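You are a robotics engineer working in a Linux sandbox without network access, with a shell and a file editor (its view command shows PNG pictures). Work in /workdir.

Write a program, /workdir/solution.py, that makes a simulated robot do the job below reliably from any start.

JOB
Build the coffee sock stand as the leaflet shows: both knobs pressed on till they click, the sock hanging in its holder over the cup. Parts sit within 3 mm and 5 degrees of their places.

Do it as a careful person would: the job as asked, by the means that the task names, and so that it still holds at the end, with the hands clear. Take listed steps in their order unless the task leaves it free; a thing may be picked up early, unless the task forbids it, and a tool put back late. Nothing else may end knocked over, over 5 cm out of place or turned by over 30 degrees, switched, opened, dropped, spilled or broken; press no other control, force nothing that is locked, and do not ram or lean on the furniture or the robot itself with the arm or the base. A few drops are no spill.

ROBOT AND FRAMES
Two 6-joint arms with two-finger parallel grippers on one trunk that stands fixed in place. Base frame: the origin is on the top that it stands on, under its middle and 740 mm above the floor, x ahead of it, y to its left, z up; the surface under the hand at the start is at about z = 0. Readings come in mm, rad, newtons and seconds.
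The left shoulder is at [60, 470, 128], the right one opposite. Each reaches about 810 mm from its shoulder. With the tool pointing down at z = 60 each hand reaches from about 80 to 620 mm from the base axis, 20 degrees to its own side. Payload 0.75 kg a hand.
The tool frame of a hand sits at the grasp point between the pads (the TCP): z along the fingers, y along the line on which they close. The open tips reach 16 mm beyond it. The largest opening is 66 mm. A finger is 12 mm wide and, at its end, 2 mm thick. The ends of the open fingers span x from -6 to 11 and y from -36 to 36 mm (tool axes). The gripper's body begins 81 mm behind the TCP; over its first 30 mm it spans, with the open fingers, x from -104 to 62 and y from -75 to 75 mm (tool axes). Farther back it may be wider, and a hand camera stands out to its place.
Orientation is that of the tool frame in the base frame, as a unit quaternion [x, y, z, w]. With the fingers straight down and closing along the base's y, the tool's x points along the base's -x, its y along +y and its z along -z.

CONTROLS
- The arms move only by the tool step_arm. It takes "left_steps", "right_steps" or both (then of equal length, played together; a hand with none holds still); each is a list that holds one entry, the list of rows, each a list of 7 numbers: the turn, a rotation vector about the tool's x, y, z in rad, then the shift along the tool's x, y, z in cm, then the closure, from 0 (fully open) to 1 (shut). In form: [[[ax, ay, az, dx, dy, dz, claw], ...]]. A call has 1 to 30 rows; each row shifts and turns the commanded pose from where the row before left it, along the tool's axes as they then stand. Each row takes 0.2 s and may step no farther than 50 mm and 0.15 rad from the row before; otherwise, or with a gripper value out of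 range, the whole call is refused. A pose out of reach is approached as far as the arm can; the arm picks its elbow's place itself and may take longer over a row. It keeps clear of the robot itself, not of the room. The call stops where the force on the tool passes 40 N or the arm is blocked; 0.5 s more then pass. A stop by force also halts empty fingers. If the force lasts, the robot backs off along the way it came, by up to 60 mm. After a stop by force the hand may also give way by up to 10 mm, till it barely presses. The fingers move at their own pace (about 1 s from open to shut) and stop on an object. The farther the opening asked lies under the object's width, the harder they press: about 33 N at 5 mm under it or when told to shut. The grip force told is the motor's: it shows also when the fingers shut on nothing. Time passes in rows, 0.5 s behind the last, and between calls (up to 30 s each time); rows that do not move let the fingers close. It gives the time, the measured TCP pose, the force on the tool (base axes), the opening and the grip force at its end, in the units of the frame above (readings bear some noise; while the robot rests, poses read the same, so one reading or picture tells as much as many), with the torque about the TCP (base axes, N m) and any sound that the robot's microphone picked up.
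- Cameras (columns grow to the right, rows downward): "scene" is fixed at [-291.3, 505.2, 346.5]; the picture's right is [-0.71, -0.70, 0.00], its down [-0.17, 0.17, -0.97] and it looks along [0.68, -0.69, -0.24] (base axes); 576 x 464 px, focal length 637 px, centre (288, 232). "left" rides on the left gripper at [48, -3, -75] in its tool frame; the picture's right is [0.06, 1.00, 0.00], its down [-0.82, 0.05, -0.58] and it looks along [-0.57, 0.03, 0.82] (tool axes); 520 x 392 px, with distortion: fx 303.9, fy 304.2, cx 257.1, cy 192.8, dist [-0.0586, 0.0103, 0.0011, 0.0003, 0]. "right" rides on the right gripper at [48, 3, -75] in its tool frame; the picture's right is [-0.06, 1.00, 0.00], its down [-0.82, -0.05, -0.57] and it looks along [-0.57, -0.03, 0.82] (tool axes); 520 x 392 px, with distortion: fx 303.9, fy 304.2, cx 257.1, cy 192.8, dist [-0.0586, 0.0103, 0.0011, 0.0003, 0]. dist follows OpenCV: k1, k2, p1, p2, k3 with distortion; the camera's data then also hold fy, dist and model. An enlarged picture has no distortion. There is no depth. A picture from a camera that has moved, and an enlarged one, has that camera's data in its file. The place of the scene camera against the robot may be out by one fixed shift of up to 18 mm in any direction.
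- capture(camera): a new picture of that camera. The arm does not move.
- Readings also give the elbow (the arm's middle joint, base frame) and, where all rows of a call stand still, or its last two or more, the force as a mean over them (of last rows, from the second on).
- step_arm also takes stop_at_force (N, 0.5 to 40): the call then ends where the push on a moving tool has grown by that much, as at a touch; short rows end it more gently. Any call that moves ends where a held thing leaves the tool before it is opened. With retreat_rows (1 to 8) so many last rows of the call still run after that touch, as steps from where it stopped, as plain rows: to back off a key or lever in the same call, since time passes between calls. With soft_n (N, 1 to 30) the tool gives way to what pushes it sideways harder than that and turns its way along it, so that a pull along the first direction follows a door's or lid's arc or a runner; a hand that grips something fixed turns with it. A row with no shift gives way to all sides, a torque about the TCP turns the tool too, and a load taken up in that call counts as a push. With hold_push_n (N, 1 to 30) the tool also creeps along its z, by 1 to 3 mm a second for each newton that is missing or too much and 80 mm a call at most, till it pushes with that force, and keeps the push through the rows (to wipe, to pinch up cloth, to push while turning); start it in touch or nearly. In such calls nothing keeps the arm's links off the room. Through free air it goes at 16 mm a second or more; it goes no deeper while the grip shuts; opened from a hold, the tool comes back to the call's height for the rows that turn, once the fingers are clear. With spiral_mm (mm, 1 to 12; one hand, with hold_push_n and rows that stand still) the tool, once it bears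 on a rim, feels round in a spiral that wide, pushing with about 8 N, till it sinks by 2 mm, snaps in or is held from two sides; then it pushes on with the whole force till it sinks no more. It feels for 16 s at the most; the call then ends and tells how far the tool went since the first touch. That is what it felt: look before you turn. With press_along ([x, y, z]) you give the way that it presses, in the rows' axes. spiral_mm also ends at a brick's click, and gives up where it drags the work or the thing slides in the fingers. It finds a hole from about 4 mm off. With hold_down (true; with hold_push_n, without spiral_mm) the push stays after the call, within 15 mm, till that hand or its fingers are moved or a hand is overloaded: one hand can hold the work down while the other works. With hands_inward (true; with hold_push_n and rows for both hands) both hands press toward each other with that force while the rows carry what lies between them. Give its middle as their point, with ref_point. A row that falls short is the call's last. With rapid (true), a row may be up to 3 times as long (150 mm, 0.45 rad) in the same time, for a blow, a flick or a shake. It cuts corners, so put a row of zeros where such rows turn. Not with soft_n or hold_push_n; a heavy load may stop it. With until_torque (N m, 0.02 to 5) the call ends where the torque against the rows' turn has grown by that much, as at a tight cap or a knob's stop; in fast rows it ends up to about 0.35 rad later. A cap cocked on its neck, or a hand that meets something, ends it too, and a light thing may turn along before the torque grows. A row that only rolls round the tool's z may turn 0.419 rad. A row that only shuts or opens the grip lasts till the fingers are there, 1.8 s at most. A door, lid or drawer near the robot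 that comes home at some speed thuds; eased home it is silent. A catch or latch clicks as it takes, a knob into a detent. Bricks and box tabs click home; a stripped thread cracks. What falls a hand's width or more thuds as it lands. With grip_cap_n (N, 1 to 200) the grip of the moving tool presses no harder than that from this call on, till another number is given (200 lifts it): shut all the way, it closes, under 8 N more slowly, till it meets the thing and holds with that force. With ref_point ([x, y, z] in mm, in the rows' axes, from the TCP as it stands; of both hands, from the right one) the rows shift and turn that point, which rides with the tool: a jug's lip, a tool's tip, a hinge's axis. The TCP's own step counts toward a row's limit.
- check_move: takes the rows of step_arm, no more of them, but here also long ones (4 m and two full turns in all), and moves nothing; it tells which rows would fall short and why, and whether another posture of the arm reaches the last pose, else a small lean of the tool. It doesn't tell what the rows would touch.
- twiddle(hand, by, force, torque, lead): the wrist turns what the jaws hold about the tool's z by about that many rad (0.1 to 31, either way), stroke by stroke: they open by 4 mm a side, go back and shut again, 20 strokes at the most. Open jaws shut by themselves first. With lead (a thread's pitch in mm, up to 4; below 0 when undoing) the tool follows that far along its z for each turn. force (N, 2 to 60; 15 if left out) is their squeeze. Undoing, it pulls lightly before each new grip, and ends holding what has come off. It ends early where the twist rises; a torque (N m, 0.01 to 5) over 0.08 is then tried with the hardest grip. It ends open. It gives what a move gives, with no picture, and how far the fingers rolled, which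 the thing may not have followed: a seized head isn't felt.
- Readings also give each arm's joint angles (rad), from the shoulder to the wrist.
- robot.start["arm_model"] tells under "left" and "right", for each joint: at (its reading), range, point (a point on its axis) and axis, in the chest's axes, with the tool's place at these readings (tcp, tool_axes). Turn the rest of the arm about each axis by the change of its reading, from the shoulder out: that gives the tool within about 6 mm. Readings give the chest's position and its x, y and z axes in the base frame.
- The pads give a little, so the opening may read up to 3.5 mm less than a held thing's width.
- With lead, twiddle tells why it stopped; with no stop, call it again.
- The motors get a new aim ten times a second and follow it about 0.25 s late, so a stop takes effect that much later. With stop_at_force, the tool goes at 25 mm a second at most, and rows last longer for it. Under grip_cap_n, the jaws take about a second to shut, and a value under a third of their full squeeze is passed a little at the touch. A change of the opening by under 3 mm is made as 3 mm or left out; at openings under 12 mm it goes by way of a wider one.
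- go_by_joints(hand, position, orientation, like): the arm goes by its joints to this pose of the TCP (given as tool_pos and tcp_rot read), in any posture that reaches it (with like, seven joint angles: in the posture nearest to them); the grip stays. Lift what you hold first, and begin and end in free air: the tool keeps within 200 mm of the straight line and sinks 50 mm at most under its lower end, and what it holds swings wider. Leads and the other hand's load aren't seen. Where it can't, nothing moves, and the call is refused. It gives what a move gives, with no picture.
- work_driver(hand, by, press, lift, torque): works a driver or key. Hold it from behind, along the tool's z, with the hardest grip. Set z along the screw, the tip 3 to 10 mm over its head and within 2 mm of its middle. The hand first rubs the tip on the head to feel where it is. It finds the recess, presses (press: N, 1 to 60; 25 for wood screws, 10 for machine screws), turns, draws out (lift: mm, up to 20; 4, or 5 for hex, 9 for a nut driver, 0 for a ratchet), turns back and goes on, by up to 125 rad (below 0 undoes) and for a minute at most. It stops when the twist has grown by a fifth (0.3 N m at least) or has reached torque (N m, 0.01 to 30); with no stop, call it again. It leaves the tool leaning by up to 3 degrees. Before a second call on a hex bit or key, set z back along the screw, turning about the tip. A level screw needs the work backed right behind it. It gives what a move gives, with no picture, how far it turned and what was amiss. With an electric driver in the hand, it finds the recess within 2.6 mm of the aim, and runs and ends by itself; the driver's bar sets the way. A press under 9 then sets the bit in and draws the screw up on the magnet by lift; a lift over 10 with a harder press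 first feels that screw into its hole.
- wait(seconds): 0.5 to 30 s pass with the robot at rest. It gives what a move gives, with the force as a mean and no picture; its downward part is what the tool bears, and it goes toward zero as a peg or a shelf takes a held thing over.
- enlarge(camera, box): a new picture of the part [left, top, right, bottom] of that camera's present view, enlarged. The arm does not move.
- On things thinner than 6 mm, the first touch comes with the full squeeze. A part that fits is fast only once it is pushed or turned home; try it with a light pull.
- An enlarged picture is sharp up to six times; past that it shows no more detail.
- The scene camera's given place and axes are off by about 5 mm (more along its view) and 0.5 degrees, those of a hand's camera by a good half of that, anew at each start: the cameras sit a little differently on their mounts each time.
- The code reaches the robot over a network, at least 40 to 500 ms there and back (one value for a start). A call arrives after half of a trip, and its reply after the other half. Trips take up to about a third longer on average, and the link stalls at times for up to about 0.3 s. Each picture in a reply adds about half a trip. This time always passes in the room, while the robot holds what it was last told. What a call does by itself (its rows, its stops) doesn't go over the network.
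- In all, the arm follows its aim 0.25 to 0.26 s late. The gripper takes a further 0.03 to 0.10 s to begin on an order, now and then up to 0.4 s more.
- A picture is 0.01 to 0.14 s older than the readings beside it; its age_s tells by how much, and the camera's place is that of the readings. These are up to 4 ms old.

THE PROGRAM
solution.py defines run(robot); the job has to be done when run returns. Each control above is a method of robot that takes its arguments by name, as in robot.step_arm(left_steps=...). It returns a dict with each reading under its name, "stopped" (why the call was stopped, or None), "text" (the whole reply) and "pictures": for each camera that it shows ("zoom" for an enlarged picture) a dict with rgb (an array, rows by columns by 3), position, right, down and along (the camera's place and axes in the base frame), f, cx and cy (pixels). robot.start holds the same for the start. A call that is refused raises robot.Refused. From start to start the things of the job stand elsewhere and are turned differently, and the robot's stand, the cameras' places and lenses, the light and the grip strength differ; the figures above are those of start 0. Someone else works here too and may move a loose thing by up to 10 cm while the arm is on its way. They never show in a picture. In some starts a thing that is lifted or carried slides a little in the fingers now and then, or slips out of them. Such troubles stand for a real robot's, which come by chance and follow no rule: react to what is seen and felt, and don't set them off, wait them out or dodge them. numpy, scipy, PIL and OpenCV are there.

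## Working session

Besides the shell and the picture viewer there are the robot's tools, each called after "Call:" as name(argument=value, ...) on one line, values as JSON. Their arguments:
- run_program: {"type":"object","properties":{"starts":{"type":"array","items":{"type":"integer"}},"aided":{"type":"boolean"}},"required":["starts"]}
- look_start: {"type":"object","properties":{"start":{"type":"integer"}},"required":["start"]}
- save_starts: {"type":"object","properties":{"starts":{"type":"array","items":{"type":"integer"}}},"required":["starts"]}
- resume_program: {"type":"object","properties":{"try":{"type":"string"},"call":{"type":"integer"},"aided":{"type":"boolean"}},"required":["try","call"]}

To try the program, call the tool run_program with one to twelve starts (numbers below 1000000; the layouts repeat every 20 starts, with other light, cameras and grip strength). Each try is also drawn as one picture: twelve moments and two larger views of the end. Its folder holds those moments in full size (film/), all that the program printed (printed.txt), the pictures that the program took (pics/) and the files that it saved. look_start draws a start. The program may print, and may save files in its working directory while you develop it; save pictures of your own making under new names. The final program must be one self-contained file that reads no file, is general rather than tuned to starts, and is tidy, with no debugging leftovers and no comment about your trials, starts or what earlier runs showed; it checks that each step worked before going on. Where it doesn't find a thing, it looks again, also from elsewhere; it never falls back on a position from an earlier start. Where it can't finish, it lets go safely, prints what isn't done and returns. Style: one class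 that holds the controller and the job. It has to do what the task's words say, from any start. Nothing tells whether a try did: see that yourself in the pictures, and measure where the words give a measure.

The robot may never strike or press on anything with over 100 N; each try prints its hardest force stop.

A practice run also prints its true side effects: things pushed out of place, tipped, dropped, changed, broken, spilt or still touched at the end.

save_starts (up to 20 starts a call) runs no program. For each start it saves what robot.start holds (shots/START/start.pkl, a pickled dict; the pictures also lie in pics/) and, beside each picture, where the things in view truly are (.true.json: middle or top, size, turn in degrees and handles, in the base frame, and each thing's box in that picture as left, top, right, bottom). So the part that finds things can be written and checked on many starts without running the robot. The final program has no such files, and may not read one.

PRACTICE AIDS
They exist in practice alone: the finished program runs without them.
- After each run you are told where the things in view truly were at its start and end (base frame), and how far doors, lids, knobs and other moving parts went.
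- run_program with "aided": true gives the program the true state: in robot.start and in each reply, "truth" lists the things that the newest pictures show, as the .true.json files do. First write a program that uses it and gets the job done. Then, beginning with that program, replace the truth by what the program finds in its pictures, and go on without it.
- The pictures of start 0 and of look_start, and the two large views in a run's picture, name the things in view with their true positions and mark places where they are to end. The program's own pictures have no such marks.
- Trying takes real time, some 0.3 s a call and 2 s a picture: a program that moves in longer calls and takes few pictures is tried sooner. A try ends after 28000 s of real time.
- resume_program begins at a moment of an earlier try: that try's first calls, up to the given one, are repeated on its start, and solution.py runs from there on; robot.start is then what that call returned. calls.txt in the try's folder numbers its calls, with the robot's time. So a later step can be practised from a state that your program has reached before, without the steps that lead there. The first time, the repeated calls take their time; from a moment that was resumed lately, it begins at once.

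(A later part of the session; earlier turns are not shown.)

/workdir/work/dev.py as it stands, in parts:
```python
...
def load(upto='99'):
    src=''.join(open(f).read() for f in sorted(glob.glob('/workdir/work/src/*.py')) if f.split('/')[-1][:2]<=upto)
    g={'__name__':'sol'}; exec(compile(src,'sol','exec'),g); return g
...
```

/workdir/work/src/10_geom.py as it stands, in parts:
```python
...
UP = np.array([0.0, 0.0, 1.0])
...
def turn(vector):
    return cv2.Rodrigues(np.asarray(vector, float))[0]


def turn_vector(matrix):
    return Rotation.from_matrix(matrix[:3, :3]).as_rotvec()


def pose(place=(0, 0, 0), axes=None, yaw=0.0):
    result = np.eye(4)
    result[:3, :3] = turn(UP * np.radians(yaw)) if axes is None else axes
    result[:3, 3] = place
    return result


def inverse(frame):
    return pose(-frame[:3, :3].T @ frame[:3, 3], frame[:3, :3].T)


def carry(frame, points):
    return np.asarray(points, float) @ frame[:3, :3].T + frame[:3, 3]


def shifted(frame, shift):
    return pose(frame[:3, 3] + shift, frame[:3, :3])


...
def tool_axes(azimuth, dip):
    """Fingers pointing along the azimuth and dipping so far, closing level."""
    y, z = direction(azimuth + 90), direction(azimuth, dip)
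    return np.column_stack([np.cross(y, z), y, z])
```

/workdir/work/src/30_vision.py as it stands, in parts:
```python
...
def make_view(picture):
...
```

```bash
cd /workdir; python3 -c "
import pickle,numpy as np
for k in (0,3,7,12):
  s=pickle.load(open(f'shots/{k}/start.pkl','rb'))
  print({a:b for a,b in s.items() if a.startswith(('left_t','left_j','chest','left_e'))}, s['arm_model']['left']['point'][1])
print({a:b for a,b in s['pictures']['left'].items() if a!='rgb'})
L=pickle.load(open('runs/007_start4/log.pkl','rb'))
print(L[3]['state']); print({a:b for a,b in L[3]['pic'].items() if a!='rgb'})
"; head -20 runs/007_start4/calls.txt; tail -3 runs/007_start4/calls.txt
```

```text
{'left_tool_pos': [348.5, 66.8, 252.2], 'left_tcp_rot': [0.001, 1.0, 0.006, -0.004], 'left_joint angles': [0.949, 0.607, 0.0, 0.583, 0.0, 1.967, 0.948], 'left_elbow': [188.0, 290.9, 339.9], 'chest position': [-0.1, 0.0, 127.9], 'chest axes': [[1.0, -0.0002, 0.0], [0.0002, 1.0, 0.0], [0.0, 0.0, 1.0]]} [60.0, 470.0, 0.0]
{'left_tool_pos': [333.1, 121.7, 252.3], 'left_tcp_rot': [0.001, 1.0, 0.006, -0.004], 'left_joint angles': [0.906, 0.321, 0.0, 1.054, 0.0, 1.782, 0.904], 'left_elbow': [153.0, 351.0, 393.9], 'chest position': [-0.0, -0.0, 128.2], 'chest axes': [[1.0, -0.0002, 0.0], [0.0002, 1.0, 0.0], [0.0, 0.0, 1.0]]} [60.0, 470.0, 0.0]
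{'left_tool_pos': [332.3, 123.4, 252.8], 'left_tcp_rot': [0.001, 1.0, 0.006, -0.004], 'left_joint angles': [0.906, 0.314, 0.0, 1.063, 0.0, 1.78, 0.902], 'left_elbow': [151.9, 352.9, 395.0], 'chest position': [-0.0, -0.1, 128.2], 'chest axes': [[1.0, -0.0002, 0.0], [0.0002, 1.0, 0.0], [0.0, 0.0, 1.0]]} [60.0, 470.0, 0.0]
{'left_tool_pos': [322.4, 147.3, 253.9], 'left_tcp_rot': [0.001, 1.0, 0.005, -0.003], 'left_joint angles': [0.888, 0.213, 0.0, 1.206, 0.0, 1.735, 0.887], 'left_elbow': [137.0, 375.1, 409.0], 'chest position': [0.1, 0.1, 128.0], 'chest axes': [[1.0, -0.0002, 0.0], [0.0002, 1.0, 0.0], [0.0, 0.0, 1.0]]} [60.0, 470.0, 0.0]
{'position': array([275.7, 142.3, 329.3]), 'right': array([-0.0588,  0.9982,  0.0103]), 'down': array([0.8214, 0.0425, 0.5688]), 'along': array([ 0.5673,  0.0419, -0.8224]), 'f': 303.9, 'cx': 257.1, 'cy': 192.8, 'fy': 304.2, 'dist': array([-0.0586,  0.0103,  0.0011,  0.0003,  0.    ]), 'model': 'radial', 'age_s': 0.095}
{'stopped': None, 'time_s': 15.5, 'left_tool_pos': [221.6, 378.8, 310.0], 'left_tcp_rot': [0.258, 0.966, -0.003, 0.003], 'left_contact_force': [3.3, -3.1, 3.6], 'left_wrist_torque': [-0.02, -0.16, 0.03], 'left_gripper_width': 66.0, 'left_gripper_force': 0.0, 'left_joint angles': [0.511, -0.532, 0.0, 1.787, 0.003, 1.881, -0.01], 'left_elbow': [-28.0, 519.1, 416.8], 'right_tool_pos': [160.4, -82.4, 260.6], 'right_tcp_rot': [-0.164, 0.985, -0.007, -0.044], 'right_contact_force': [-1.6, -8.5, -5.0], 'right_wrist_torque': [0.21, -0.12, 0.0], 'right_gripper_width': 66.0, 'right_gripper_force': 0.1, 'right_joint angles': [1.281, 0.187, 0.0, 1.223, 0.075, 1.782, 0.963], 'right_elbow': [92.9, -361.0, 411.9], "right joints allow a turn about the tool's z of": [2.094, -4.014], 'chest position': [0.2, 0.0, 127.9], 'chest axes': [[1.0, 0.0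, 0.0], [0.0, 1.0, 0.0], [0.0, 0.0, 1.0]], 'truth': [{'name': 'sock stand base', 'centre': [270.0, -47.0, 18.0], 'size': [200.0, 120.0, 36.0], 'yaw': -89.0, 'tilt': 0, 'foot_top_z': [0.0, 36.0]}, {'name': 'turned post', 'centre': [350.0, 245.0, 121.0], 'size': [27.0, 27.0, 218.0], 'yaw': -90.0, 'tilt': 0, 'foot_top_z': [12.0, 230.0]}, {'name': 'turned post', 'centre': [350.0, 170.0, 121.0], 'size': [27.0, 27.0, 218.0], 'yaw': -90.0, 'tilt': 0, 'foot_top_z': [12.0, 230.0]}, {'name': 'sock holder', 'centre': [242.0, -306.0, 26.0], 'size': [188.0, 96.0, 12.0], 'yaw': -85.0, 'tilt': 0, 'foot_top_z': [20.0, 32.0]}, {'name': 'coffee sock', 'centre': [355.0, -285.0, 71.0], 'size': [143.0, 76.0, 116.0], 'yaw': -85.0, 'tilt': 0, 'foot_top_z': [13.0, 129.0]}, {'name': 'little enamel cup', 'centre': [273.0, 126.0, 39.0], 'size': [95.0, 58.0, 58.0], 'yaw': -54.0, 'tilt': 0, 'foot_top_z': [10.0, 68.0], 'handles': [[296.0, 93.0, 43.0]]}, {'name': 'post knob', 'centre': [225.0, 255.0, 24.0], 'size': [26.0, 26.0, 27.0], 'yaw': -90.0, 'tilt': 0, 'foot_top_z': [10.0, 37.0]}, {'name': 'post knob', 'centre': [283.0, 225.0, 24.0], 'size': [26.0, 26.0, 27.0], 'yaw': 134.0, 'tilt': 0, 'foot_top_z': [10.0, 37.0]}, {'name': 'sock board', 'centre': [297.0, -301.0, 55.0], 'size': [220.0, 220.0, 110.0], 'yaw': -85.0, 'tilt': 0, 'foot_top_z': [0.0, 110.0]}, {'name': 'post board', 'centre': [290.0, 190.0, 15.0], 'size': [200.0, 200.0, 30.0], 'yaw': -90.0, 'tilt': 0, 'foot_top_z': [0.0, 30.0]}]}
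{'position': array([121.5, -93. , 339.5]), 'right': array([-0.2666,  0.9638, -0.0031]), 'down': array([0.8349, 0.2326, 0.4988]), 'along': array([ 0.4815,  0.1305, -0.8667]), 'f': 303.9, 'cx': 257.1, 'cy': 192.8, 'fy': 304.2, 'dist': array([-0.0586,  0.0103,  0.0011,  0.0003,  0.    ]), 'model': 'radial', 'age_s': 0.104}
1 1.0 s step_arm
2 2.0 s step_arm
3 4.2 s step_arm
4 6.7 s step_arm
5 9.8 s step_arm
6 9.9 s capture
7 11.3 s step_arm
8 11.4 s capture
9 13.1 s step_arm
10 13.2 s capture
11 15.5 s step_arm
12 15.6 s capture
13 18.3 s step_arm
14 18.4 s capture
15 19.9 s step_arm
16 20.0 s capture
17 21.7 s step_arm
18 21.8 s capture
19 24.1 s step_arm
20 24.2 s capture
92 118.9 s step_arm
93 119.0 s capture
94 121.5 s step_arm
```

```bash
cd /workdir/work; cat > src/40_arm.py <<'EOF'
# ---------------------------------------------------------------------------
# The arms. Angles: waist, shoulder, elbow, forearm roll, wrist pitch, hand roll
# ---------------------------------------------------------------------------

HANDS = ("left", "right")
JOINTS = [0, 1, 3, 4, 5, 6]     # the entries of the robot's joint lists that are in use


def make_arm(start, hand):
    model = start["arm_model"][hand]
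    chest = pose(start["chest position"], np.transpose(start["chest axes"]))
    points = carry(chest, np.array(model["point"])[JOINTS])
    tool = chest @ pose(model["tcp"], np.transpose(model["tool_axes"]))
    arm = Bag(shoulder=points[1], upper=np.linalg.norm(points[2] - points[1]),
              fore=np.linalg.norm(points[4] - points[2]), hand=np.linalg.norm(tool[:3, 3] - points[4]))
    angles = arm_angles(arm, tool)
    sense = np.sign(np.sum(chain(arm, angles).axes * np.array(model["axis"])[JOINTS], 1))
    ends = angles + sense * (np.array(model["range"]).T - model["at"])[:, JOINTS]
    arm.low, arm.high = ends.min(0) + 0.1, ends.max(0) - 0.1
    arm.low[[2, 4]] = 0.2, 0.3      # neither the elbow nor the wrist is to straighten
    return arm


def chain(arm, angles):
    """The tool's pose, and a point and the axis of each joint."""
    frame, place, points, axes = np.eye(3), arm.shoulder, [], []
    for angle, axis, length in zip(angles, (2, 1, 1, 0, 1, 0), (0, arm.upper, arm.fore, 0, arm.hand, 0)):
        points.append(place)
        axes.append(frame[:, axis])
        frame = frame @ turn(np.eye(3)[axis] * angle)
        place = place + length * frame[:, 0]
    return Bag(tool=pose(place, frame[:, ::-1] * [-1, 1, 1]), points=np.array(points), axes=np.array(axes))


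def arm_angles(arm, tool):
    """The angles that give this tool pose, elbow up; beyond reach the elbow is straight."""
    wrist = tool[:3, 3] - arm.hand * tool[:3, 2] - arm.shoulder
    waist = np.arctan2(wrist[1], wrist[0])
    bend = np.arccos(np.clip((wrist @ wrist - arm.upper ** 2 - arm.fore ** 2) / (2 * arm.upper * arm.fore), -1, 1))
    lift = (np.arctan2(wrist[2], np.hypot(wrist[0], wrist[1]))
            + np.arctan2(arm.fore * np.sin(bend), arm.upper + arm.fore * np.cos(bend)))
    rest = (turn(UP * waist) @ turn([0, bend - lift, 0])).T @ (tool[:3, 2::-1] * [1, 1, -1])
    return np.array([waist, -lift, bend, np.arctan2(rest[1, 0], -rest[2, 0]),
                     np.arccos(np.clip(rest[0, 0], -1, 1)), np.arctan2(rest[0, 1], rest[0, 2])])


def joint_room(arm, angles):
    """How far the joint that is nearest to its limit is from it; below 0 when out of reach."""
    return min(np.min(angles - arm.low), np.min(arm.high - angles))


def rows_through(poses, closure):
    """The rows of step_arm that lead from the first pose through the others."""
    steps = [inverse(a) @ b for a, b in zip(poses, poses[1:])]
    return [[*map(float, turn_vector(s)), *map(float, s[:3, 3] / 10), float(closure)] for s in steps]


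EOF
cat > x_fric.py <<'EOF'
import pickle
np.set_printoptions(precision=2,suppress=True,linewidth=200)
def run(robot):
    st=robot.start; h='right'; arm=make_arm(st,h); print(arm)
    S=Bag(last=st)
    def read(): return pose(S.last[h+'_tool_pos'],Rotation.from_quat(S.last[h+'_tcp_rot']).as_matrix())
    S.cmd=arm_angles(arm,read()); log=[]
    def go(path,tag):
        P=[chain(arm,a).tool for a in [S.cmd,*path]]
        S.last=robot.step_arm(right_steps=[rows_through(P,0)]); S.cmd=np.array(path[-1])
        log.append((tag,S.cmd.copy(),arm_angles(arm,read()),S.last[h+'_joint angles'],S.last[h+'_contact_force'],read(),S.last['time_s']))
    A=arm_angles(arm,pose((270,-30,330),tool_axes(80,50)))
    go([S.cmd+(A-S.cmd)*(k+1)/20 for k in range(20)],'go')
    for j in range(6):
        e=np.eye(6)[j]
        for k in [*range(1,8),*range(6,-8,-1),*range(-6,1)]:
            go([A+e*0.003*k*(1 if j<3 else 2)],j)
    rng=np.random.default_rng(0)
    for n in range(8):
        B=A+rng.normal(size=6)*0.004
        amp=np.array([1,1,-1,2,2,2])*0.014
        go([B+amp*(1-k//2/14)*(-1)**(k//2) for k in range(28)]+[B],'d')
    pickle.dump(log,open('log.pkl','wb'))
EOF
cat src/10_geom.py src/40_arm.py x_fric.py > ../solution.py; python3 -c "
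from dev import *
s=pickle.load(open('../shots/0/start.pkl','rb'))
for h in HANDS:
    arm=make_arm(s,h); print(arm)
    T=pose(s[h+'_tool_pos'],Rotation.from_quat(s[h+'_tcp_rot']).as_matrix()); a=arm_angles(arm,T); print(a, np.abs(chain(arm,a).tool-T).max())
print(arm_angles(arm,pose((270,-30,330),tool_axes(80,50))))
"
```

```text
namespace(shoulder=array([ 59.99, 469.99, 127.9 ]), upper=np.float64(305.9139453187481), fore=np.float64(299.9810379059756), hand=np.float64(199.72288301635746), low=array([-2.95, -3.09,  0.2 , -2.95,  0.3 , -2.96]), high=array([ 2.95, -0.25,  2.81,  2.95,  2.1 ,  2.95]))
[-0.95 -0.77  0.39  0.    1.97 -0.95] 8.526512829121202e-14
namespace(shoulder=array([  59.81, -470.01,  127.9 ]), upper=np.float64(305.934781053286), fore=np.float64(300.0003059402553), hand=np.float64(199.72333364024544), low=array([-2.95, -3.09,  0.2 , -2.95,  0.3 , -2.95]), high=array([ 2.95, -0.25,  2.81,  2.95,  2.1 ,  2.96]))
[ 0.69 -1.3   1.2  -0.    1.69  0.69] 8.526512829121202e-14
[ 1.03 -1.34  1.14  0.26  1.11 -0.4 ]
```

Call:
run_program(starts=[0,5], aided=true)

```text
start 0: the program ran to its end; ended at 210 s after 177 calls; force stops 0; side effects: none; picture: runs/008_start0/film.png
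truly, at the start (base frame, mm): sock stand base middle [334.0, -108.0, 18.0], turned -91.0 degrees; turned post middle [350.0, 195.0, 121.0], turned -90.0 degrees; turned post middle [350.0, 120.0, 121.0], turned -90.0 degrees; sock holder middle [236.0, -350.0, 26.0], turned -86.0 degrees; coffee sock middle [350.0, -330.0, 71.0], turned -86.0 degrees; little enamel cup middle [276.0, 79.0, 39.0], turned -95.0 degrees; post knob middle [225.0, 205.0, 24.0], turned -90.0 degrees; post knob middle [283.0, 205.0, 24.0], turned -90.0 degrees; post board middle [290.0, 140.0, 15.0], turned -90.0 degrees; sock board middle [291.0, -346.0, 55.0], turned -86.0 degrees; sock stand leaflet middle [576.0, -15.0, 133.0], turned -85.0 degrees
truly, at the end (base frame, mm): sock stand base middle [334.0, -108.0, 18.0], turned -91.0 degrees; turned post middle [350.0, 195.0, 121.0], turned -90.0 degrees; turned post middle [350.0, 120.0, 121.0], turned -90.0 degrees; sock holder middle [236.0, -350.0, 26.0], turned -86.0 degrees; coffee sock middle [350.0, -330.0, 71.0], turned -86.0 degrees; little enamel cup middle [276.0, 79.0, 39.0], turned -95.0 degrees; post knob middle [225.0, 205.0, 24.0], turned -90.0 degrees; post knob middle [283.0, 205.0, 24.0], turned -90.0 degrees; post board middle [290.0, 140.0, 15.0], turned -90.0 degrees; sock stand leaflet middle [576.0, -15.0, 133.0], turned -85.0 degrees; sock board middle [291.0, -346.0, 55.0], turned -86.0 degrees
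namespace(shoulder=array([  59.81, -470.01,  127.9 ]), upper=np.float64(305.934781053286), fore=np.float64(300.0003059402553), hand=np.float64(199.72333364024544), low=array([-2.95, -3.09,  0.2 , -2.95,  0.3 , -2.95]), high=array([ 2.95, -0.25,  2.81,  2.95,  2.1 ,  2.96]))

start 5: the program ran to its end; ended at 192 s after 177 calls; force stops 0; side effects: none; picture: runs/008_start5/film.png
truly, at the start (base frame, mm): sock stand base middle [339.0, -23.0, 18.0], turned -171.0 degrees; turned post middle [400.0, 245.0, 121.0], turned -90.0 degrees; turned post middle [400.0, 170.0, 121.0], turned -90.0 degrees; sock holder middle [297.0, -302.0, 26.0], turned -89.0 degrees; coffee sock middle [412.0, -289.0, 71.0], turned -89.0 degrees; little enamel cup middle [295.0, 146.0, 39.0], turned -90.0 degrees; post knob middle [275.0, 255.0, 24.0], turned -90.0 degrees; post knob middle [328.0, 241.0, 24.0], turned 39.0 degrees; sock board middle [352.0, -301.0, 55.0], turned -89.0 degrees; post board middle [340.0, 190.0, 15.0], turned -90.0 degrees; sock stand leaflet middle [636.0, -96.0, 133.0], turned -95.0 degrees
truly, at the end (base frame, mm): sock stand base middle [339.0, -23.0, 18.0], turned -171.0 degrees; turned post middle [400.0, 245.0, 121.0], turned -90.0 degrees; turned post middle [400.0, 170.0, 121.0], turned -90.0 degrees; sock holder middle [297.0, -302.0, 26.0], turned -89.0 degrees; coffee sock middle [412.0, -289.0, 71.0], turned -89.0 degrees; little enamel cup middle [295.0, 146.0, 39.0], turned -90.0 degrees; post knob middle [275.0, 255.0, 24.0], turned -90.0 degrees; post knob middle [328.0, 241.0, 24.0], turned 39.0 degrees; post board middle [340.0, 190.0, 15.0], turned -90.0 degrees; sock board middle [352.0, -301.0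, 55.0], turned -89.0 degrees; sock stand leaflet middle [636.0, -96.0, 133.0], turned -95.0 degrees
namespace(shoulder=array([  60.01, -469.91,  127.9 ]), upper=np.float64(305.8702511908603), fore=np.float64(300.0057558177016), hand=np.float64(199.8172414990148), low=array([-2.95, -3.09,  0.2 , -2.95,  0.3 , -2.95]), high=array([ 2.95, -0.25,  2.81,  2.95,  2.1 ,  2.96]))
```

```bash
cd /workdir/work; python3 -c "
import pickle,numpy as np
np.set_printoptions(precision=1,suppress=True,linewidth=250)
for s in (0,5):
  L=pickle.load(open(f'../runs/008_start{s}/log.pkl','rb')); A=L[0][1]
  print('go lag',(L[0][1]-L[0][2])*1000)
  for j in range(6):
    R=[l for l in L if l[0]==j]
    if s==0 and j==0: print('cmd ',np.array([(l[1]-A)[j]*1000 for l in R]).round())
    print(j,'  ',np.array([(l[2]-A)[j]*1000 for l in R]).round(), 'other',np.array([l[2]-A for l in R]).std(0)*1000)
  for l in L:
    if l[0]=='d': print('dither lag',(l[1]-l[2])*1000,l[4],l[6])
"
```

```text
go lag [  0.3 -17.2 -14.    9.3  -9.3  -4.9]
cmd  [  3.   6.   9.  12.  15.  18.  21.  18.  15.  12.   9.   6.   3.   0.  -3.  -6.  -9. -12. -15. -18. -21. -18. -15. -12.  -9.  -6.  -3.   0.]
0    [  3.   5.   7.  11.  15.  19.  24.  24.  23.  20.  15.  12.  10.   7.   2.  -2.  -3.  -7. -11. -13. -15. -15. -12.  -8.  -7.  -2.  -2.   2.] other [12.1  0.6  6.2  2.9  3.1  2.4]
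1    [15. 16. 16. 14. 15. 15. 15. 15. 15. 15. 15. 15. 15. 16. 16. 16. 16.  9.  7.  5. -3. -3. -2. -2. -2. -2. -3. -2.] other [1.  7.9 2.2 2.1 3.3 2.5]
2    [  3.  11.  12.  16.  15.  16.  16.  15.  16.  16.  16.  10.   7.   5.   2.   1.  -5. -10. -19. -21. -21. -21. -21. -18. -11.  -8.  -9.  -7.] other [ 1.1  0.6 13.6  3.6  3.5  3.5]
3    [-12.   8.   7.  13.  13.  23.  27.  27.  26.  22.  19.  -0.  -0.  -1.  -2. -20. -20. -24. -35. -36. -42. -46. -41. -38. -26. -20. -17.  -8.] other [ 0.7  0.6  2.9 23.1  1.9  2.5]
4    [  1.   6.  13.  25.  27.  29.  34.  33.  34.  34.  20.  20.  13.  11.  -1.  -1. -16. -15. -24. -31. -34. -41. -35. -33. -27. -21. -18.  -8.] other [ 2.1  0.5  2.   3.7 24.5  2.9]
5    [  3.   5.  14.  20.  31.  30.  42.  42.  33.  33.  26.  17.  17.   7.  -3.  -2. -10. -19. -21. -29. -29. -29. -29. -23. -23. -11.  -4.  -6.] other [ 0.7  0.5  1.3  2.3  3.5 22.9]
dither lag [-0.8 -0.6 -4.3  2.3  1.2  5.6] [-1.3, -1.6, -1.5] 164.1
dither lag [-7.6 -9.5 -1.8 13.5 -2.1 -5.9] [2.0, 1.5, 1.6] 170.6
dither lag [-6.9 -7.6 -6.2 10.1 -1.1 -5.5] [-2.1, -3.6, -5.3] 177.1
dither lag [-4.3 -6.1 -3.9  5.5 -2.  -2.7] [1.5, 2.7, 1.9] 183.6
dither lag [-1.9 -9.  -6.8  5.7 -2.4  1.8] [1.2, 1.1, -0.3] 190.1
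dither lag [ -5.5  -5.3 -11.4  10.6   5.1  -3.1] [-0.9, -3.6, -3.8] 196.6
dither lag [-3.3 -3.9 -4.5  1.7  1.8  0.8] [2.2, 3.8, 2.9] 203.1
dither lag [ -6.1  -0.1 -11.5   7.7   5.6  -2.7] [-1.3, -0.8, -2.9] 209.6
go lag [  1.5 -22.1   1.5   5.1  -1.7  -0.9]
0    [  2.   7.   8.  13.  16.  20.  22.  23.  19.  17.  16.  11.   9.   4.  -1.  -0.  -4.  -7. -11. -15. -16. -15. -14. -15. -11.  -7.  -4.  -1.] other [12.6  1.5  1.7  3.   2.5  2.6]
1    [16. 17. 17. 18. 18. 18. 16. 17. 17. 17. 17. 18. 17. 17. 17. 18. 14. 12. 10.  7.  5.  6.  4.  4.  4.  3.  2.  2.] other [0.9 6.  2.4 1.9 4.5 2.5]
2    [  5.   4.   7.  11.  10.  18.  17.  18.  19.  14.  14.  14.  11.   9.   7.   3.  -1. -12. -13. -12. -12. -12. -12.  -8.  -8.  -7.  -6.   0.] other [ 0.7  0.6 10.9  2.4  2.2  2.1]
3    [ -3.   1.   8.  19.  22.  26.  37.  37.  32.  23.  22.  18.  -2.  -5.  -9. -10. -16. -28. -28. -30. -34. -35. -35. -32. -26. -20. -13.  -7.] other [ 0.7  0.6  1.2 23.3  1.8  3. ]
4    [ -1.   1.  14.  20.  23.  30.  28.  32.  33.  33.  29.   8.   9.  -1.  -1.  -2.  -6. -25. -25. -31. -42. -40. -36. -22. -22. -22.  -8.  -4.] other [ 0.8  0.6  1.6  3.  23.5  3.1]
5    [ -4.  11.  10.  16.  31.  31.  36.  40.  29.  29.  27.  19.  14.   6.   0.  -9. -13. -15. -24. -29. -35. -36. -36. -27. -27. -18. -14.  -5.] other [ 0.7  0.5  1.   2.1  2.  23.8]
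dither lag [ 0.  -4.3 -0.1  2.8  0.7  3.2] [2.7, 3.2, 4.3] 146.9
dither lag [-1.5 -0.  -1.8  1.5 -3.4  1.8] [1.6, 2.5, 2.7] 153.3
dither lag [-3.1 -4.2  1.1  2.4 -7.1  1.5] [0.5, 2.0, 0.6] 159.7
dither lag [-1.5  2.2 -5.9  2.2  2.   3.1] [1.4, 0.8, 1.7] 166.2
dither lag [-1.1 -3.  -1.8  8.8 -0.6 -2.1] [3.5, 3.9, 4.4] 172.6
dither lag [-2.5 -2.8 -3.5  1.2 -1.1  1.9] [-1.0, -1.3, -2.6] 179.0
dither lag [-3.6 -3.4 -4.1  8.   2.7 -5. ] [0.6, 1.4, 1.1] 185.4
dither lag [-3.   0.3 -2.7  9.1 -0.2 -4.7] [1.4, 1.8, 3.6] 191.8
```

```bash
cd /workdir/work; python3 -c "
from dev import *
np.set_printoptions(precision=1,suppress=True,linewidth=250)
for s in (0,):
  st=pickle.load(open(f'../shots/{s}/start.pkl','rb')); arm=make_arm(st,'right')
  L=pickle.load(open(f'../runs/008_start{s}/log.pkl','rb')); A=L[0][1]; q0=np.array(L[0][3])[JOINTS]
  for l in L[1:15]+L[29:57]+L[141:160]:
    print(l[0],((l[1]-A)*1000).round(),((np.array(l[3])[JOINTS]-q0+L[0][2]-A)*1000).round(),((l[2]-A)*1000).round(),l[5][:3,3]-chain(arm,l[1]).tool[:3,3],l[4],l[6])
"
```

```text
0 [3. 0. 0. 0. 0. 0.] [ 3. 17. 11. -8.  9.  3.] [ 3. 16. 13. -7.  6.  4.] [  1.3   0.1 -14. ] [0.1, -0.3, -4.0] 5.5
0 [6. 0. 0. 0. 0. 0.] [ 7. 17. 11. -4.  7. -0.] [ 5. 15. 14. -3.  3. -3.] [  1.2   0.4 -13.4] [0.6, 1.4, -1.8] 6.4
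0 [9. 0. 0. 0. 0. 0.] [ 8. 17. 11. -4.  5. -0.] [ 7. 15. 14. -5.  1. -1.] [  2.1   0.4 -13.2] [2.2, 2.5, -1.1] 7.3
0 [12.  0.  0.  0.  0.  0.] [14. 17. 11. -4.  2.  2.] [11. 16. 13. -2. -1. -1.] [  1.7   1.2 -12.8] [2.3, 1.4, -1.0] 8.2
0 [15.  0.  0.  0.  0.  0.] [15. 17. 11. -6.  2.  2.] [15. 15. 14. -6. -3.  1.] [  2.    1.1 -12.9] [-0.2, -0.9, -3.3] 9.2
0 [18.  0.  0.  0.  0.  0.] [21. 17.  5. -8.  4.  2.] [19. 16.  8. -5.  1. -0.] [  1.5   1.6 -11.2] [-0.1, -1.5, -4.6] 10.1
0 [21.  0.  0.  0.  0.  0.] [24. 17.  4. -9.  4.  5.] [ 24.  15.   7. -11.   0.   4.] [  1.5   1.7 -10.5] [1.3, 0.4, -1.3] 11.0
0 [18.  0.  0.  0.  0.  0.] [ 26.  17.   4. -11.   4.   5.] [ 24.  15.   7. -11.   0.   5.] [ -0.    2.4 -10.5] [-0.7, 1.6, -2.6] 11.9
0 [15.  0.  0.  0.  0.  0.] [ 24.  17.   2. -11.   5.   5.] [ 23.  15.   5. -11.   1.   4.] [-0.7  2.7 -9.7] [-1.6, -1.7, -4.6] 12.8
0 [12.  0.  0.  0.  0.  0.] [21. 17. -0. -9.  5.  2.] [20. 15.  3. -9.  2.  1.] [-0.9  2.9 -9.5] [-1.5, 0.6, -2.5] 13.7
0 [9. 0. 0. 0. 0. 0.] [15. 17. -0. -8.  5.  2.] [15. 15.  3. -8.  4.  1.] [-0.2  2.4 -9.3] [0.5, 2.0, -1.6] 14.6
0 [6. 0. 0. 0. 0. 0.] [12. 17. -0. -6.  5.  2.] [12. 13.  7. -6. -1.  2.] [-0.7  2.4 -9.3] [-0.3, 0.0, -2.1] 15.5
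0 [3. 0. 0. 0. 0. 0.] [12. 17. -0. -9.  5.  7.] [10. 15.  3. -7.  3.  4.] [-0.9  2.8 -9.4] [-1.0, -0.7, -4.2] 16.4
0 [0. 0. 0. 0. 0. 0.] [ 8. 17. -5. -9. 11.  7.] [  7.  15.  -1. -10.   6.   6.] [-0.7  2.6 -7.6] [-1.5, -1.8, -5.7] 17.3
1 [0. 3. 0. 0. 0. 0.] [ 3. 17. -2. -9.  4.  5.] [ 2. 15.  1. -9. -0.  5.] [ 1.6  1.8 -6.5] [3.8, 6.3, 4.4] 31.0
1 [0. 6. 0. 0. 0. 0.] [ 3. 17. -2. -9.  2.  5.] [ 1. 16.  1. -6. -2.  1.] [ 1.5  1.5 -5.2] [2.7, 3.5, 1.3] 31.9
1 [0. 9. 0. 0. 0. 0.] [ 3. 17. -2. -9.  2.  5.] [ 1. 16.  1. -6. -2.  1.] [ 1.2  1.1 -3.7] [3.3, 4.4, 3.7] 32.8
1 [ 0. 12.  0.  0.  0.  0.] [ 5. 17.  2. -9.  0.  5.] [  5.  14.   5. -11.  -5.   6.] [-0.2  0.7 -3.3] [4.0, 4.8, 4.7] 33.7
1 [ 0. 15.  0.  0.  0.  0.] [ 5. 17.  2. -9.  4.  5.] [ 4. 15.  4. -9. -0.  4.] [-0.8 -0.2 -2.2] [-0.7, -1.1, -1.9] 34.6
1 [ 0. 18.  0.  0.  0.  0.] [ 5. 17.  2. -9.  4.  5.] [ 4. 15.  4. -9. -0.  4.] [-1.1 -0.7 -0.7] [-0.6, -1.4, 0.4] 35.5
1 [ 0. 21.  0.  0.  0.  0.] [ 5. 17.  2. -9.  2.  5.] [ 5. 15.  4. -9. -2.  4.] [-1.2 -0.9  0.9] [1.4, 1.2, 3.1] 36.4
1 [ 0. 18.  0.  0.  0.  0.] [ 5. 17.  2. -8. -2.  5.] [ 4. 15.  5. -6. -4.  3.] [-0.8 -0.2 -0.6] [-2.0, -3.2, -1.9] 37.3
1 [ 0. 15.  0.  0.  0.  0.] [ 5. 17.  2. -8.  0.  5.] [ 3. 15.  5. -6. -2.  4.] [-0.5 -0.1 -2.3] [-3.4, -3.6, -4.1] 38.2
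1 [ 0. 12.  0.  0.  0.  0.] [ 5. 17.  2. -8.  2.  3.] [ 2. 15.  6. -5. -2.  1.] [-0.   0.2 -4. ] [-2.2, -1.4, -0.8] 39.3
1 [0. 9. 0. 0. 0. 0.] [ 5. 17.  2. -8.  2.  3.] [ 2. 15.  6. -5. -2.  1.] [ 0.3  0.8 -5.4] [-0.8, -1.8, -1.7] 40.1
1 [0. 6. 0. 0. 0. 0.] [ 5. 17.  2. -8.  5.  3.] [ 3. 15.  6. -7.  1.  3.] [ 0.3  1.  -7.2] [1.0, 1.1, -1.0] 41.2
1 [0. 3. 0. 0. 0. 0.] [ 5. 17.  2. -8.  5.  3.] [ 3. 15.  5. -7.  1.  2.] [ 0.7  1.5 -8.5] [-0.9, -1.4, -2.8] 42.1
1 [0. 0. 0. 0. 0. 0.] [ 5. 17. -0. -8.  9.  3.] [ 3. 16.  2. -9.  6.  4.] [ 1.   1.8 -9.7] [-0.4, -2.0, -4.9] 43.0
1 [ 0. -3.  0.  0.  0.  0.] [  7.  17.  -0. -13.   9.   5.] [  4.  16.   2. -12.   5.   4.] [  1.3   2.3 -11.2] [-0.3, -0.5, -3.3] 43.9
1 [ 0. -6.  0.  0.  0.  0.] [ 7. 17. -2. -9.  9.  5.] [  4.  16.   1. -10.   5.   4.] [  1.3   3.1 -12.1] [-1.2, -0.6, -4.1] 44.8
1 [ 0. -9.  0.  0.  0.  0.] [ 7. 17. -2. -9.  9.  5.] [  4.  16.  -0. -10.   7.   4.] [  1.5   3.5 -13.2] [0.3, 0.3, -4.3] 45.8
1 [  0. -12.   0.   0.   0.   0.] [ 7. 10. -2. -9.  7.  5.] [  5.   9.   0. -11.   5.   6.] [  1.2   3.2 -11.6] [3.4, 5.2, 1.1] 46.7
1 [  0. -15.   0.   0.   0.   0.] [ 7.  8. -2. -9.  7.  3.] [ 3.  7. -0. -6.  6.  1.] [  1.1   3.3 -11.5] [2.4, 4.3, 1.1] 47.6
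1 [  0. -18.   0.   0.   0.   0.] [ 5.  7. -2. -9.  7.  3.] [  5.   5.   2. -10.   4.   4.] [  1.3   3.7 -12.7] [0.8, 2.4, -1.7] 48.5
1 [  0. -21.   0.   0.   0.   0.] [ 5.  0. -2. -8.  4.  2.] [ 4. -3.  2. -6. -0.  1.] [ 0.9  3.5 -9.9] [4.4, 6.5, 3.5] 49.4
1 [  0. -18.   0.   0.   0.   0.] [ 5.  0. -2. -8.  5.  2.] [ 4. -3.  3. -5.  1.  1.] [ 0.4  2.8 -8.8] [-0.7, -2.0, -4.6] 50.3
1 [  0. -15.   0.   0.   0.   0.] [ 5.  0. -2. -8.  7. -0.] [ 4. -2.  2. -6.  2. -2.] [ 0.1  2.1 -7.4] [1.8, 2.8, 1.0] 51.2
1 [  0. -12.   0.   0.   0.   0.] [ 5.  0. -2. -8.  7. -0.] [ 4. -2.  2. -6.  2. -2.] [-0.2  1.6 -5.9] [1.3, 3.4, 0.6] 52.1
1 [ 0. -9.  0.  0.  0.  0.] [ 5.  0. -2. -6.  9. -0.] [ 4. -2. -0. -6.  6.  0.] [-0.7  0.9 -4.4] [-2.8, -2.3, -5.1] 53.0
1 [ 0. -6.  0.  0.  0.  0.] [ 5.  0. -2. -6.  9. -0.] [ 4. -2. -1. -6.  6.  0.] [-1.   0.3 -2.8] [0.9, 1.5, 1.4] 53.9
1 [ 0. -3.  0.  0.  0.  0.] [ 5.  0. -2. -6.  5. -2.] [ 4. -3.  1. -5.  1. -3.] [-1.   0.2 -1. ] [0.8, 4.1, 4.4] 54.8
1 [0. 0. 0. 0. 0. 0.] [ 5.  0. -0. -4.  2. -4.] [ 4. -2.  2. -5. -2. -3.] [-1.   0.   0.3] [0.7, 1.5, 2.7] 55.7
5 [0. 0. 0. 0. 0. 6.] [ 5.  0.  2. -4.  0.  7.] [ 2. -3.  7. -1. -5.  3.] [-1.  -0.2 -0.7] [0.0, -1.0, -1.8] 132.9
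5 [ 0.  0.  0.  0.  0. 12.] [ 5.  0.  2. -4.  0.  7.] [ 3. -2.  5. -4. -2.  5.] [-1.  -0.2 -0.7] [-1.1, -1.0, -1.3] 133.8
5 [ 0.  0.  0.  0.  0. 18.] [ 5.  0.  2. -6.  0. 12.] [ 4. -2.  4. -7. -2. 14.] [-1.  -0.3 -0.8] [-0.4, -1.2, 0.2] 134.7
5 [ 0.  0.  0.  0.  0. 24.] [ 5.  0.  2. -8.  0. 23.] [ 3. -3.  7. -6. -4. 20.] [-0.6 -0.5 -0.9] [-0.3, -1.1, -0.2] 135.6
5 [ 0.  0.  0.  0.  0. 30.] [  5.   0.   2. -11.   0.  31.] [  4.  -3.   6. -12.  -4.  31.] [-0.2 -0.6 -1. ] [-0.8, -2.8, -0.5] 136.5
5 [ 0.  0.  0.  0.  0. 36.] [ 5.  0.  2. -9.  0. 31.] [ 3. -3.  5. -9. -3. 30.] [-0.3 -0.6 -1. ] [-2.0, -3.8, -2.4] 137.4
5 [ 0.  0.  0.  0.  0. 42.] [ 7.  0.  2. -9.  0. 42.] [ 5. -2.  4. -9. -3. 42.] [-0.8  0.1 -0.7] [-0.2, -1.5, 0.0] 138.4
5 [ 0.  0.  0.  0.  0. 36.] [ 7.  0.  2. -9.  0. 42.] [ 5. -2.  4. -9. -3. 42.] [-0.8  0.1 -0.7] [-2.1, -3.7, -3.2] 139.3
5 [ 0.  0.  0.  0.  0. 30.] [ 7.  0.  2. -9.  5. 36.] [ 5. -3.  4. -9.  2. 33.] [-1.3 -0.9 -1. ] [-2.8, -5.7, -5.5] 140.2
5 [ 0.  0.  0.  0.  0. 24.] [ 7.  0. -0. -9.  7. 36.] [ 4. -3.  3. -9.  5. 33.] [-1.5 -1.1 -1. ] [-4.7, -5.1, -6.5] 141.2
5 [ 0.  0.  0.  0.  0. 18.] [ 7.  0. -0. -9.  7. 28.] [ 5. -3.  3. -9.  5. 26.] [-1.5 -1.1 -1. ] [-3.2, -5.0, -5.7] 142.1
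5 [ 0.  0.  0.  0.  0. 12.] [ 7.  0. -0. -9.  7. 19.] [ 4. -3.  4. -8.  4. 17.] [-1.5 -1.1 -1. ] [-3.9, -5.2, -5.5] 143.0
5 [0. 0. 0. 0. 0. 6.] [ 7.  0. -0. -9.  7. 19.] [ 4. -3.  4. -8.  4. 17.] [-1.5 -1.1 -1. ] [-3.0, -4.4, -4.7] 143.9
5 [0. 0. 0. 0. 0. 0.] [ 7.  0. -0. -9.  7.  9.] [  5.  -2.   3. -10.   5.   7.] [-1.5 -1.1 -1. ] [-3.0, -6.2, -4.4] 144.8
5 [ 0.  0.  0.  0.  0. -6.] [ 7.  0. -0. -9.  7. -0.] [ 4. -2.  3. -9.  5. -3.] [-1.4 -1.1 -1. ] [-1.9, -3.5, -2.4] 145.7
5 [  0.   0.   0.   0.   0. -12.] [ 7.  0. -0. -9.  7. -0.] [ 5. -3.  3. -9.  5. -2.] [-1.5 -1.1 -1. ] [-1.0, -3.2, -2.4] 146.6
5 [  0.   0.   0.   0.   0. -18.] [ 7.  0. -0. -9.  7. -9.] [  5.  -3.   3. -10.   5. -10.] [-1.5 -1.1 -1. ] [-2.6, -1.9, -2.1] 147.5
5 [  0.   0.   0.   0.   0. -24.] [  7.   0.  -0.  -9.   7. -18.] [  5.  -3.   4.  -9.   4. -19.] [-1.5 -1.1 -1. ] [-0.1, -0.3, 0.8] 148.4
5 [  0.   0.   0.   0.   0. -30.] [  7.   0.  -0.  -9.   7. -19.] [  4.  -3.   3.  -9.   5. -21.] [-1.5 -1.1 -1. ] [-1.9, -3.1, -2.0] 149.3
```

```bash
cd /workdir/work; cat > t6.py <<'EOF'
from dev import *
O=pickle.load(open('kin.pkl','rb'))
for s in (4,7,16):
  S=pickle.load(open(f'../shots/{s}/start.pkl','rb'))
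  arms={h:make_arm(S,h) for h in HANDS}
  rows=[]
  for s_,h,st,C,g,p,sup,db in O:
      if s_!=s or sup<0.6: continue
      Tm=pose(st[h+'_tool_pos'],Rotation.from_quat(st[h+'_tcp_rot']).as_matrix())
      rows.append((h,arm_angles(arms[h],Tm),C,g,p,Tm))
  from scipy.optimize import least_squares
  for wsh in (0,1):
    def res(x,raw=False):
        out=[]
        for h,a,C,g,p,Tm in rows:
            y=x[15*HANDS.index(h):][:15]
            T0=chain(arms[h],a).tool; T1=shifted(chain(arms[h],a+np.radians(y[:6])).tool,y[12:15]*wsh)
            m=inverse(T0)@C; m=pose(m[:3,3]+y[9:12],turn(np.radians(y[6:9]))@m[:3,:3])
            Z=T1@m@inverse(C)@p
            X=pose(g[:3,3]+[x[30],x[31],0],turn(UP*np.radians(x[32]))@g[:3,:3])
            out.append(np.r_[np.degrees(turn_vector(Z@inverse(X))),Z[:3,3]-X[:3,3]])
        out=np.array(out)
        if raw: return out
        return np.r_[(out/[.5,.5,.25,.5,.5,.6]).ravel(),x/np.r_[[1,1,1,3,2,3,.3,.3,.3,2,2,2,4,4,4]*2,.4,.4,.4]]
    r=least_squares(res,np.zeros(33),loss='soft_l1')
    print(s,wsh,'cost',round(r.cost),'rms',np.sqrt((res(r.x,True)**2).mean(0)),'med',np.median(np.abs(res(r.x,True)),0)*1.48); print('   ',r.x[:15].round(1),'\n   ',r.x[15:].round(1))
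print(np.array([r[1] for r in rows]).round(1)[::3])
EOF
python3 t6.py
```

```text
4 0 cost 117 rms [0.38 0.79 0.14 0.5  0.74 0.7 ] med [0.38 0.64 0.13 0.58 0.62 0.69]
    [-0.3  0.4 -0.   1.9  1.2 -3.5 -0.  -0.3  0.  -1.8 -3.2 -1.9  0.  -0.  -0. ] 
    [ 0.2  0.7 -0.6 -1.6  1.7 -2.6  0.   0.  -0.   3.2  3.1 -5.1  0.   0.   0.  -2.5 -0.1 -0.4]
4 1 cost 107 rms [0.35 0.77 0.13 0.48 0.73 0.63] med [0.29 0.68 0.12 0.51 0.56 0.73]
    [-0.2  0.6  0.2  1.9  1.  -3.7 -0.  -0.4  0.  -1.2 -3.2 -0.9  2.  -0.8  3.7] 
    [ 0.5  0.7 -0.2 -1.5  1.5 -2.5  0.   0.  -0.   3.6  3.4 -4.4  5.9 -0.1  2.7 -0.1  0.  -0.2]
7 0 cost 95 rms [0.3  0.35 0.31 0.46 0.7  0.65] med [0.28 0.32 0.28 0.32 0.5  0.67]
    [ 0.6  0.1  0.3 -0.6  0.9 -1.6  0.5 -0.2 -0.  -1.   3.3 -3.7 -0.   0.   0. ] 
    [-0.7  0.1 -0.   1.4  0.6 -1.6 -0.1 -0.2 -0.   3.1  1.4 -3.8  0.  -0.  -0.  -0.7 -0.3 -0.4]
7 1 cost 75 rms [0.28 0.31 0.31 0.46 0.57 0.44] med [0.2  0.34 0.32 0.24 0.24 0.47]
    [ 0.4  0.5  0.4 -0.7  0.4 -2.2  0.2 -0.2 -0.  -1.1  0.8 -0.5  3.   3.8  7.2] 
    [-0.1  0.1  0.   1.4  0.5 -1.3 -0.  -0.2 -0.   3.1  2.3 -3.8  5.7 -3.2  0.2 -0.1 -0.  -0. ]
16 0 cost 125 rms [0.54 0.55 0.21 0.59 0.48 1.05] med [0.37 0.46 0.14 0.43 0.44 0.58]
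    [ 0.6 -0.1 -0.3 -1.5 -0.5 -2.1  0.3  0.  -0.1  2.   5.  -0.5  0.   0.  -0. ] 
    [-1.6 -0.2 -0.1  5.2 -0.9  0.2 -0.2 -0.1  0.   2.4 -1.5 -2.9 -0.  -0.   0.   5.3  0.7 -0.2]
16 1 cost 102 rms [0.52 0.56 0.21 0.48 0.47 0.83] med [0.39 0.48 0.14 0.35 0.48 0.51]
    [ 0.5 -0.1 -0.3 -1.5 -0.7 -2.2  0.2  0.1 -0.1  1.3  4.2  0.1 -5.1  1.1 -0.3] 
    [-1.3  0.  -0.2  5.1 -1.1  0.3 -0.2 -0.1  0.   1.8 -1.1 -1.1 -5.  -4.1  2.2  0.1  0.  -0.1]
[[ 1.1 -1.3  1.4 -0.   1.4 -0.2]
 [ 1.2 -1.2  1.   0.1  1.8  1. ]
 [ 0.8 -1.7  1.8  0.2  1.3 -0.4]
 [ 0.8 -1.5  1.5  0.1  1.5 -0.8]
 [ 0.7 -1.6  1.8  0.4  1.1 -1.1]
 [ 1.1 -1.1  1.   0.1  1.7  0.9]
 [ 1.3 -1.2  1.  -0.1  1.6  0.7]
 [ 1.3 -1.5  1.6 -0.2  1.2  0.6]
 [-1.  -1.7  1.9 -0.2  0.9  0.6]
 [-1.4 -0.8  0.5 -0.   1.9 -1.3]
 [-1.2 -1.2  1.1 -0.   1.5  0.3]
 [-1.1 -1.3  1.2 -0.1  1.3  0.5]
 [-1.3 -0.9  0.6  0.1  1.8 -0.4]
 [-1.3 -1.1  0.9  0.1  1.6 -0.9]
 [-1.3 -1.6  1.7  0.2  1.  -0. ]]
```

```bash
cd /workdir/work; cat > t7.py <<'EOF'
from dev import *
s=4
S=pickle.load(open(f'../shots/{s}/start.pkl','rb'))
L=pickle.load(open(f'/workdir/runs/007_start{s}/log.pkl','rb'))
for h in HANDS:
    arm=make_arm(S,h); m=S['arm_model'][h]
    chest = pose(S["chest position"], np.transpose(S["chest axes"]))
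    a0=arm_angles(arm,chest@pose(m["tcp"], np.transpose(m["tool_axes"])))
    sense=np.sign(np.sum(chain(arm,a0).axes*np.array(m['axis'])[JOINTS],1))
    o=[]
    for e in L:
        if e['cam']!=h: continue
        st=e['state']; C=make_view(e['pic']).frame
        T1=pose(st[h+'_tool_pos'],Rotation.from_quat(st[h+'_tcp_rot']).as_matrix())
        T2=chain(arm,a0+sense*(np.array(st[h+'_joint angles'])-m['at'])[JOINTS]).tool
        o.append([*(inverse(T1)@C)[:3,3],*turn_vector(inverse(T1)@C)*1000,*(inverse(T2)@C)[:3,3],*turn_vector(inverse(T2)@C)*1000,*(inverse(T1)@T2)[:3,3]])
    print(np.mean(o,0),'\n',np.std(o,0))
L=pickle.load(open(f'/workdir/runs/006_start4/log.pkl','rb'))
for e in L[:8]:
    p=e['pic']; print(e['cam'],e['box'],p['position'],p['right'],p['along'],p['f'],p['cx'],p['cy'],p['rgb'].shape)
EOF
python3 t7.py
```

```text
[  47.28   -4.13  -75.15 -489.35 -462.24 1459.87   47.39   -4.27  -75.29 -489.54 -462.48 1459.16   -0.08    0.13    0.16] 
 [0.2  0.15 0.2  1.01 1.05 0.87 0.38 0.28 0.24 0.93 1.42 1.   0.34 0.31 0.23]
[  46.84    2.36  -74.8  -469.09 -497.82 1575.1    46.85    2.65  -74.71 -469.92 -497.19 1575.47    0.01   -0.36   -0.09] 
 [0.2  0.14 0.16 0.75 0.95 0.87 0.21 0.14 0.18 1.35 1.08 0.8  0.22 0.25 0.21]
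scene None [  15.8 -295.  1010.9] [ 0.83 -0.55  0.  ] [ 0.21  0.31 -0.93] 583.0 288.0 232.0 (464, 576, 3)
right None [ 168.7 -215.9  297.7] [-0.83  0.56 -0.  ] [ 0.36  0.54 -0.76] 303.9 257.1 192.8 (392, 520, 3)
right [np.float64(135.58238460966584), np.float64(67.54813778591404), np.float64(395.58238460966584), np.float64(263.54813778591404)] [ 168.7 -215.8  297.7] [-0.83  0.55 -0.  ] [ 0.36  0.54 -0.76] 595.0 242.7 251.2 (392, 520, 3)
right None [ 286.5 -278.9  256.5] [-1.   -0.03  0.  ] [-0.02  0.77 -0.63] 303.9 257.1 192.8 (392, 520, 3)
right [np.float64(136.07676313455818), np.float64(60.87456612570654), np.float64(396.0767631345582), np.float64(256.87456612570656)] [ 286.5 -278.9  256.5] [-1.   -0.03  0.  ] [-0.02  0.77 -0.63] 594.2 241.7 264.4 (392, 520, 3)
right None [ 133.1 -142.4  304.3] [-0.52  0.85  0.  ] [ 0.5   0.31 -0.81] 303.9 257.1 192.8 (392, 520, 3)
right [np.float64(135.6113511247588), np.float64(64.28990079012243), np.float64(395.6113511247588), np.float64(260.28990079012243)] [ 133.  -142.3  304.3] [-0.52  0.85  0.  ] [ 0.5   0.31 -0.81] 594.6 242.7 257.5 (392, 520, 3)
right None [ 226.  -356.   322.4] [-0.45  0.89  0.01] [ 0.57  0.29 -0.77] 303.9 257.1 192.8 (392, 520, 3)
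```

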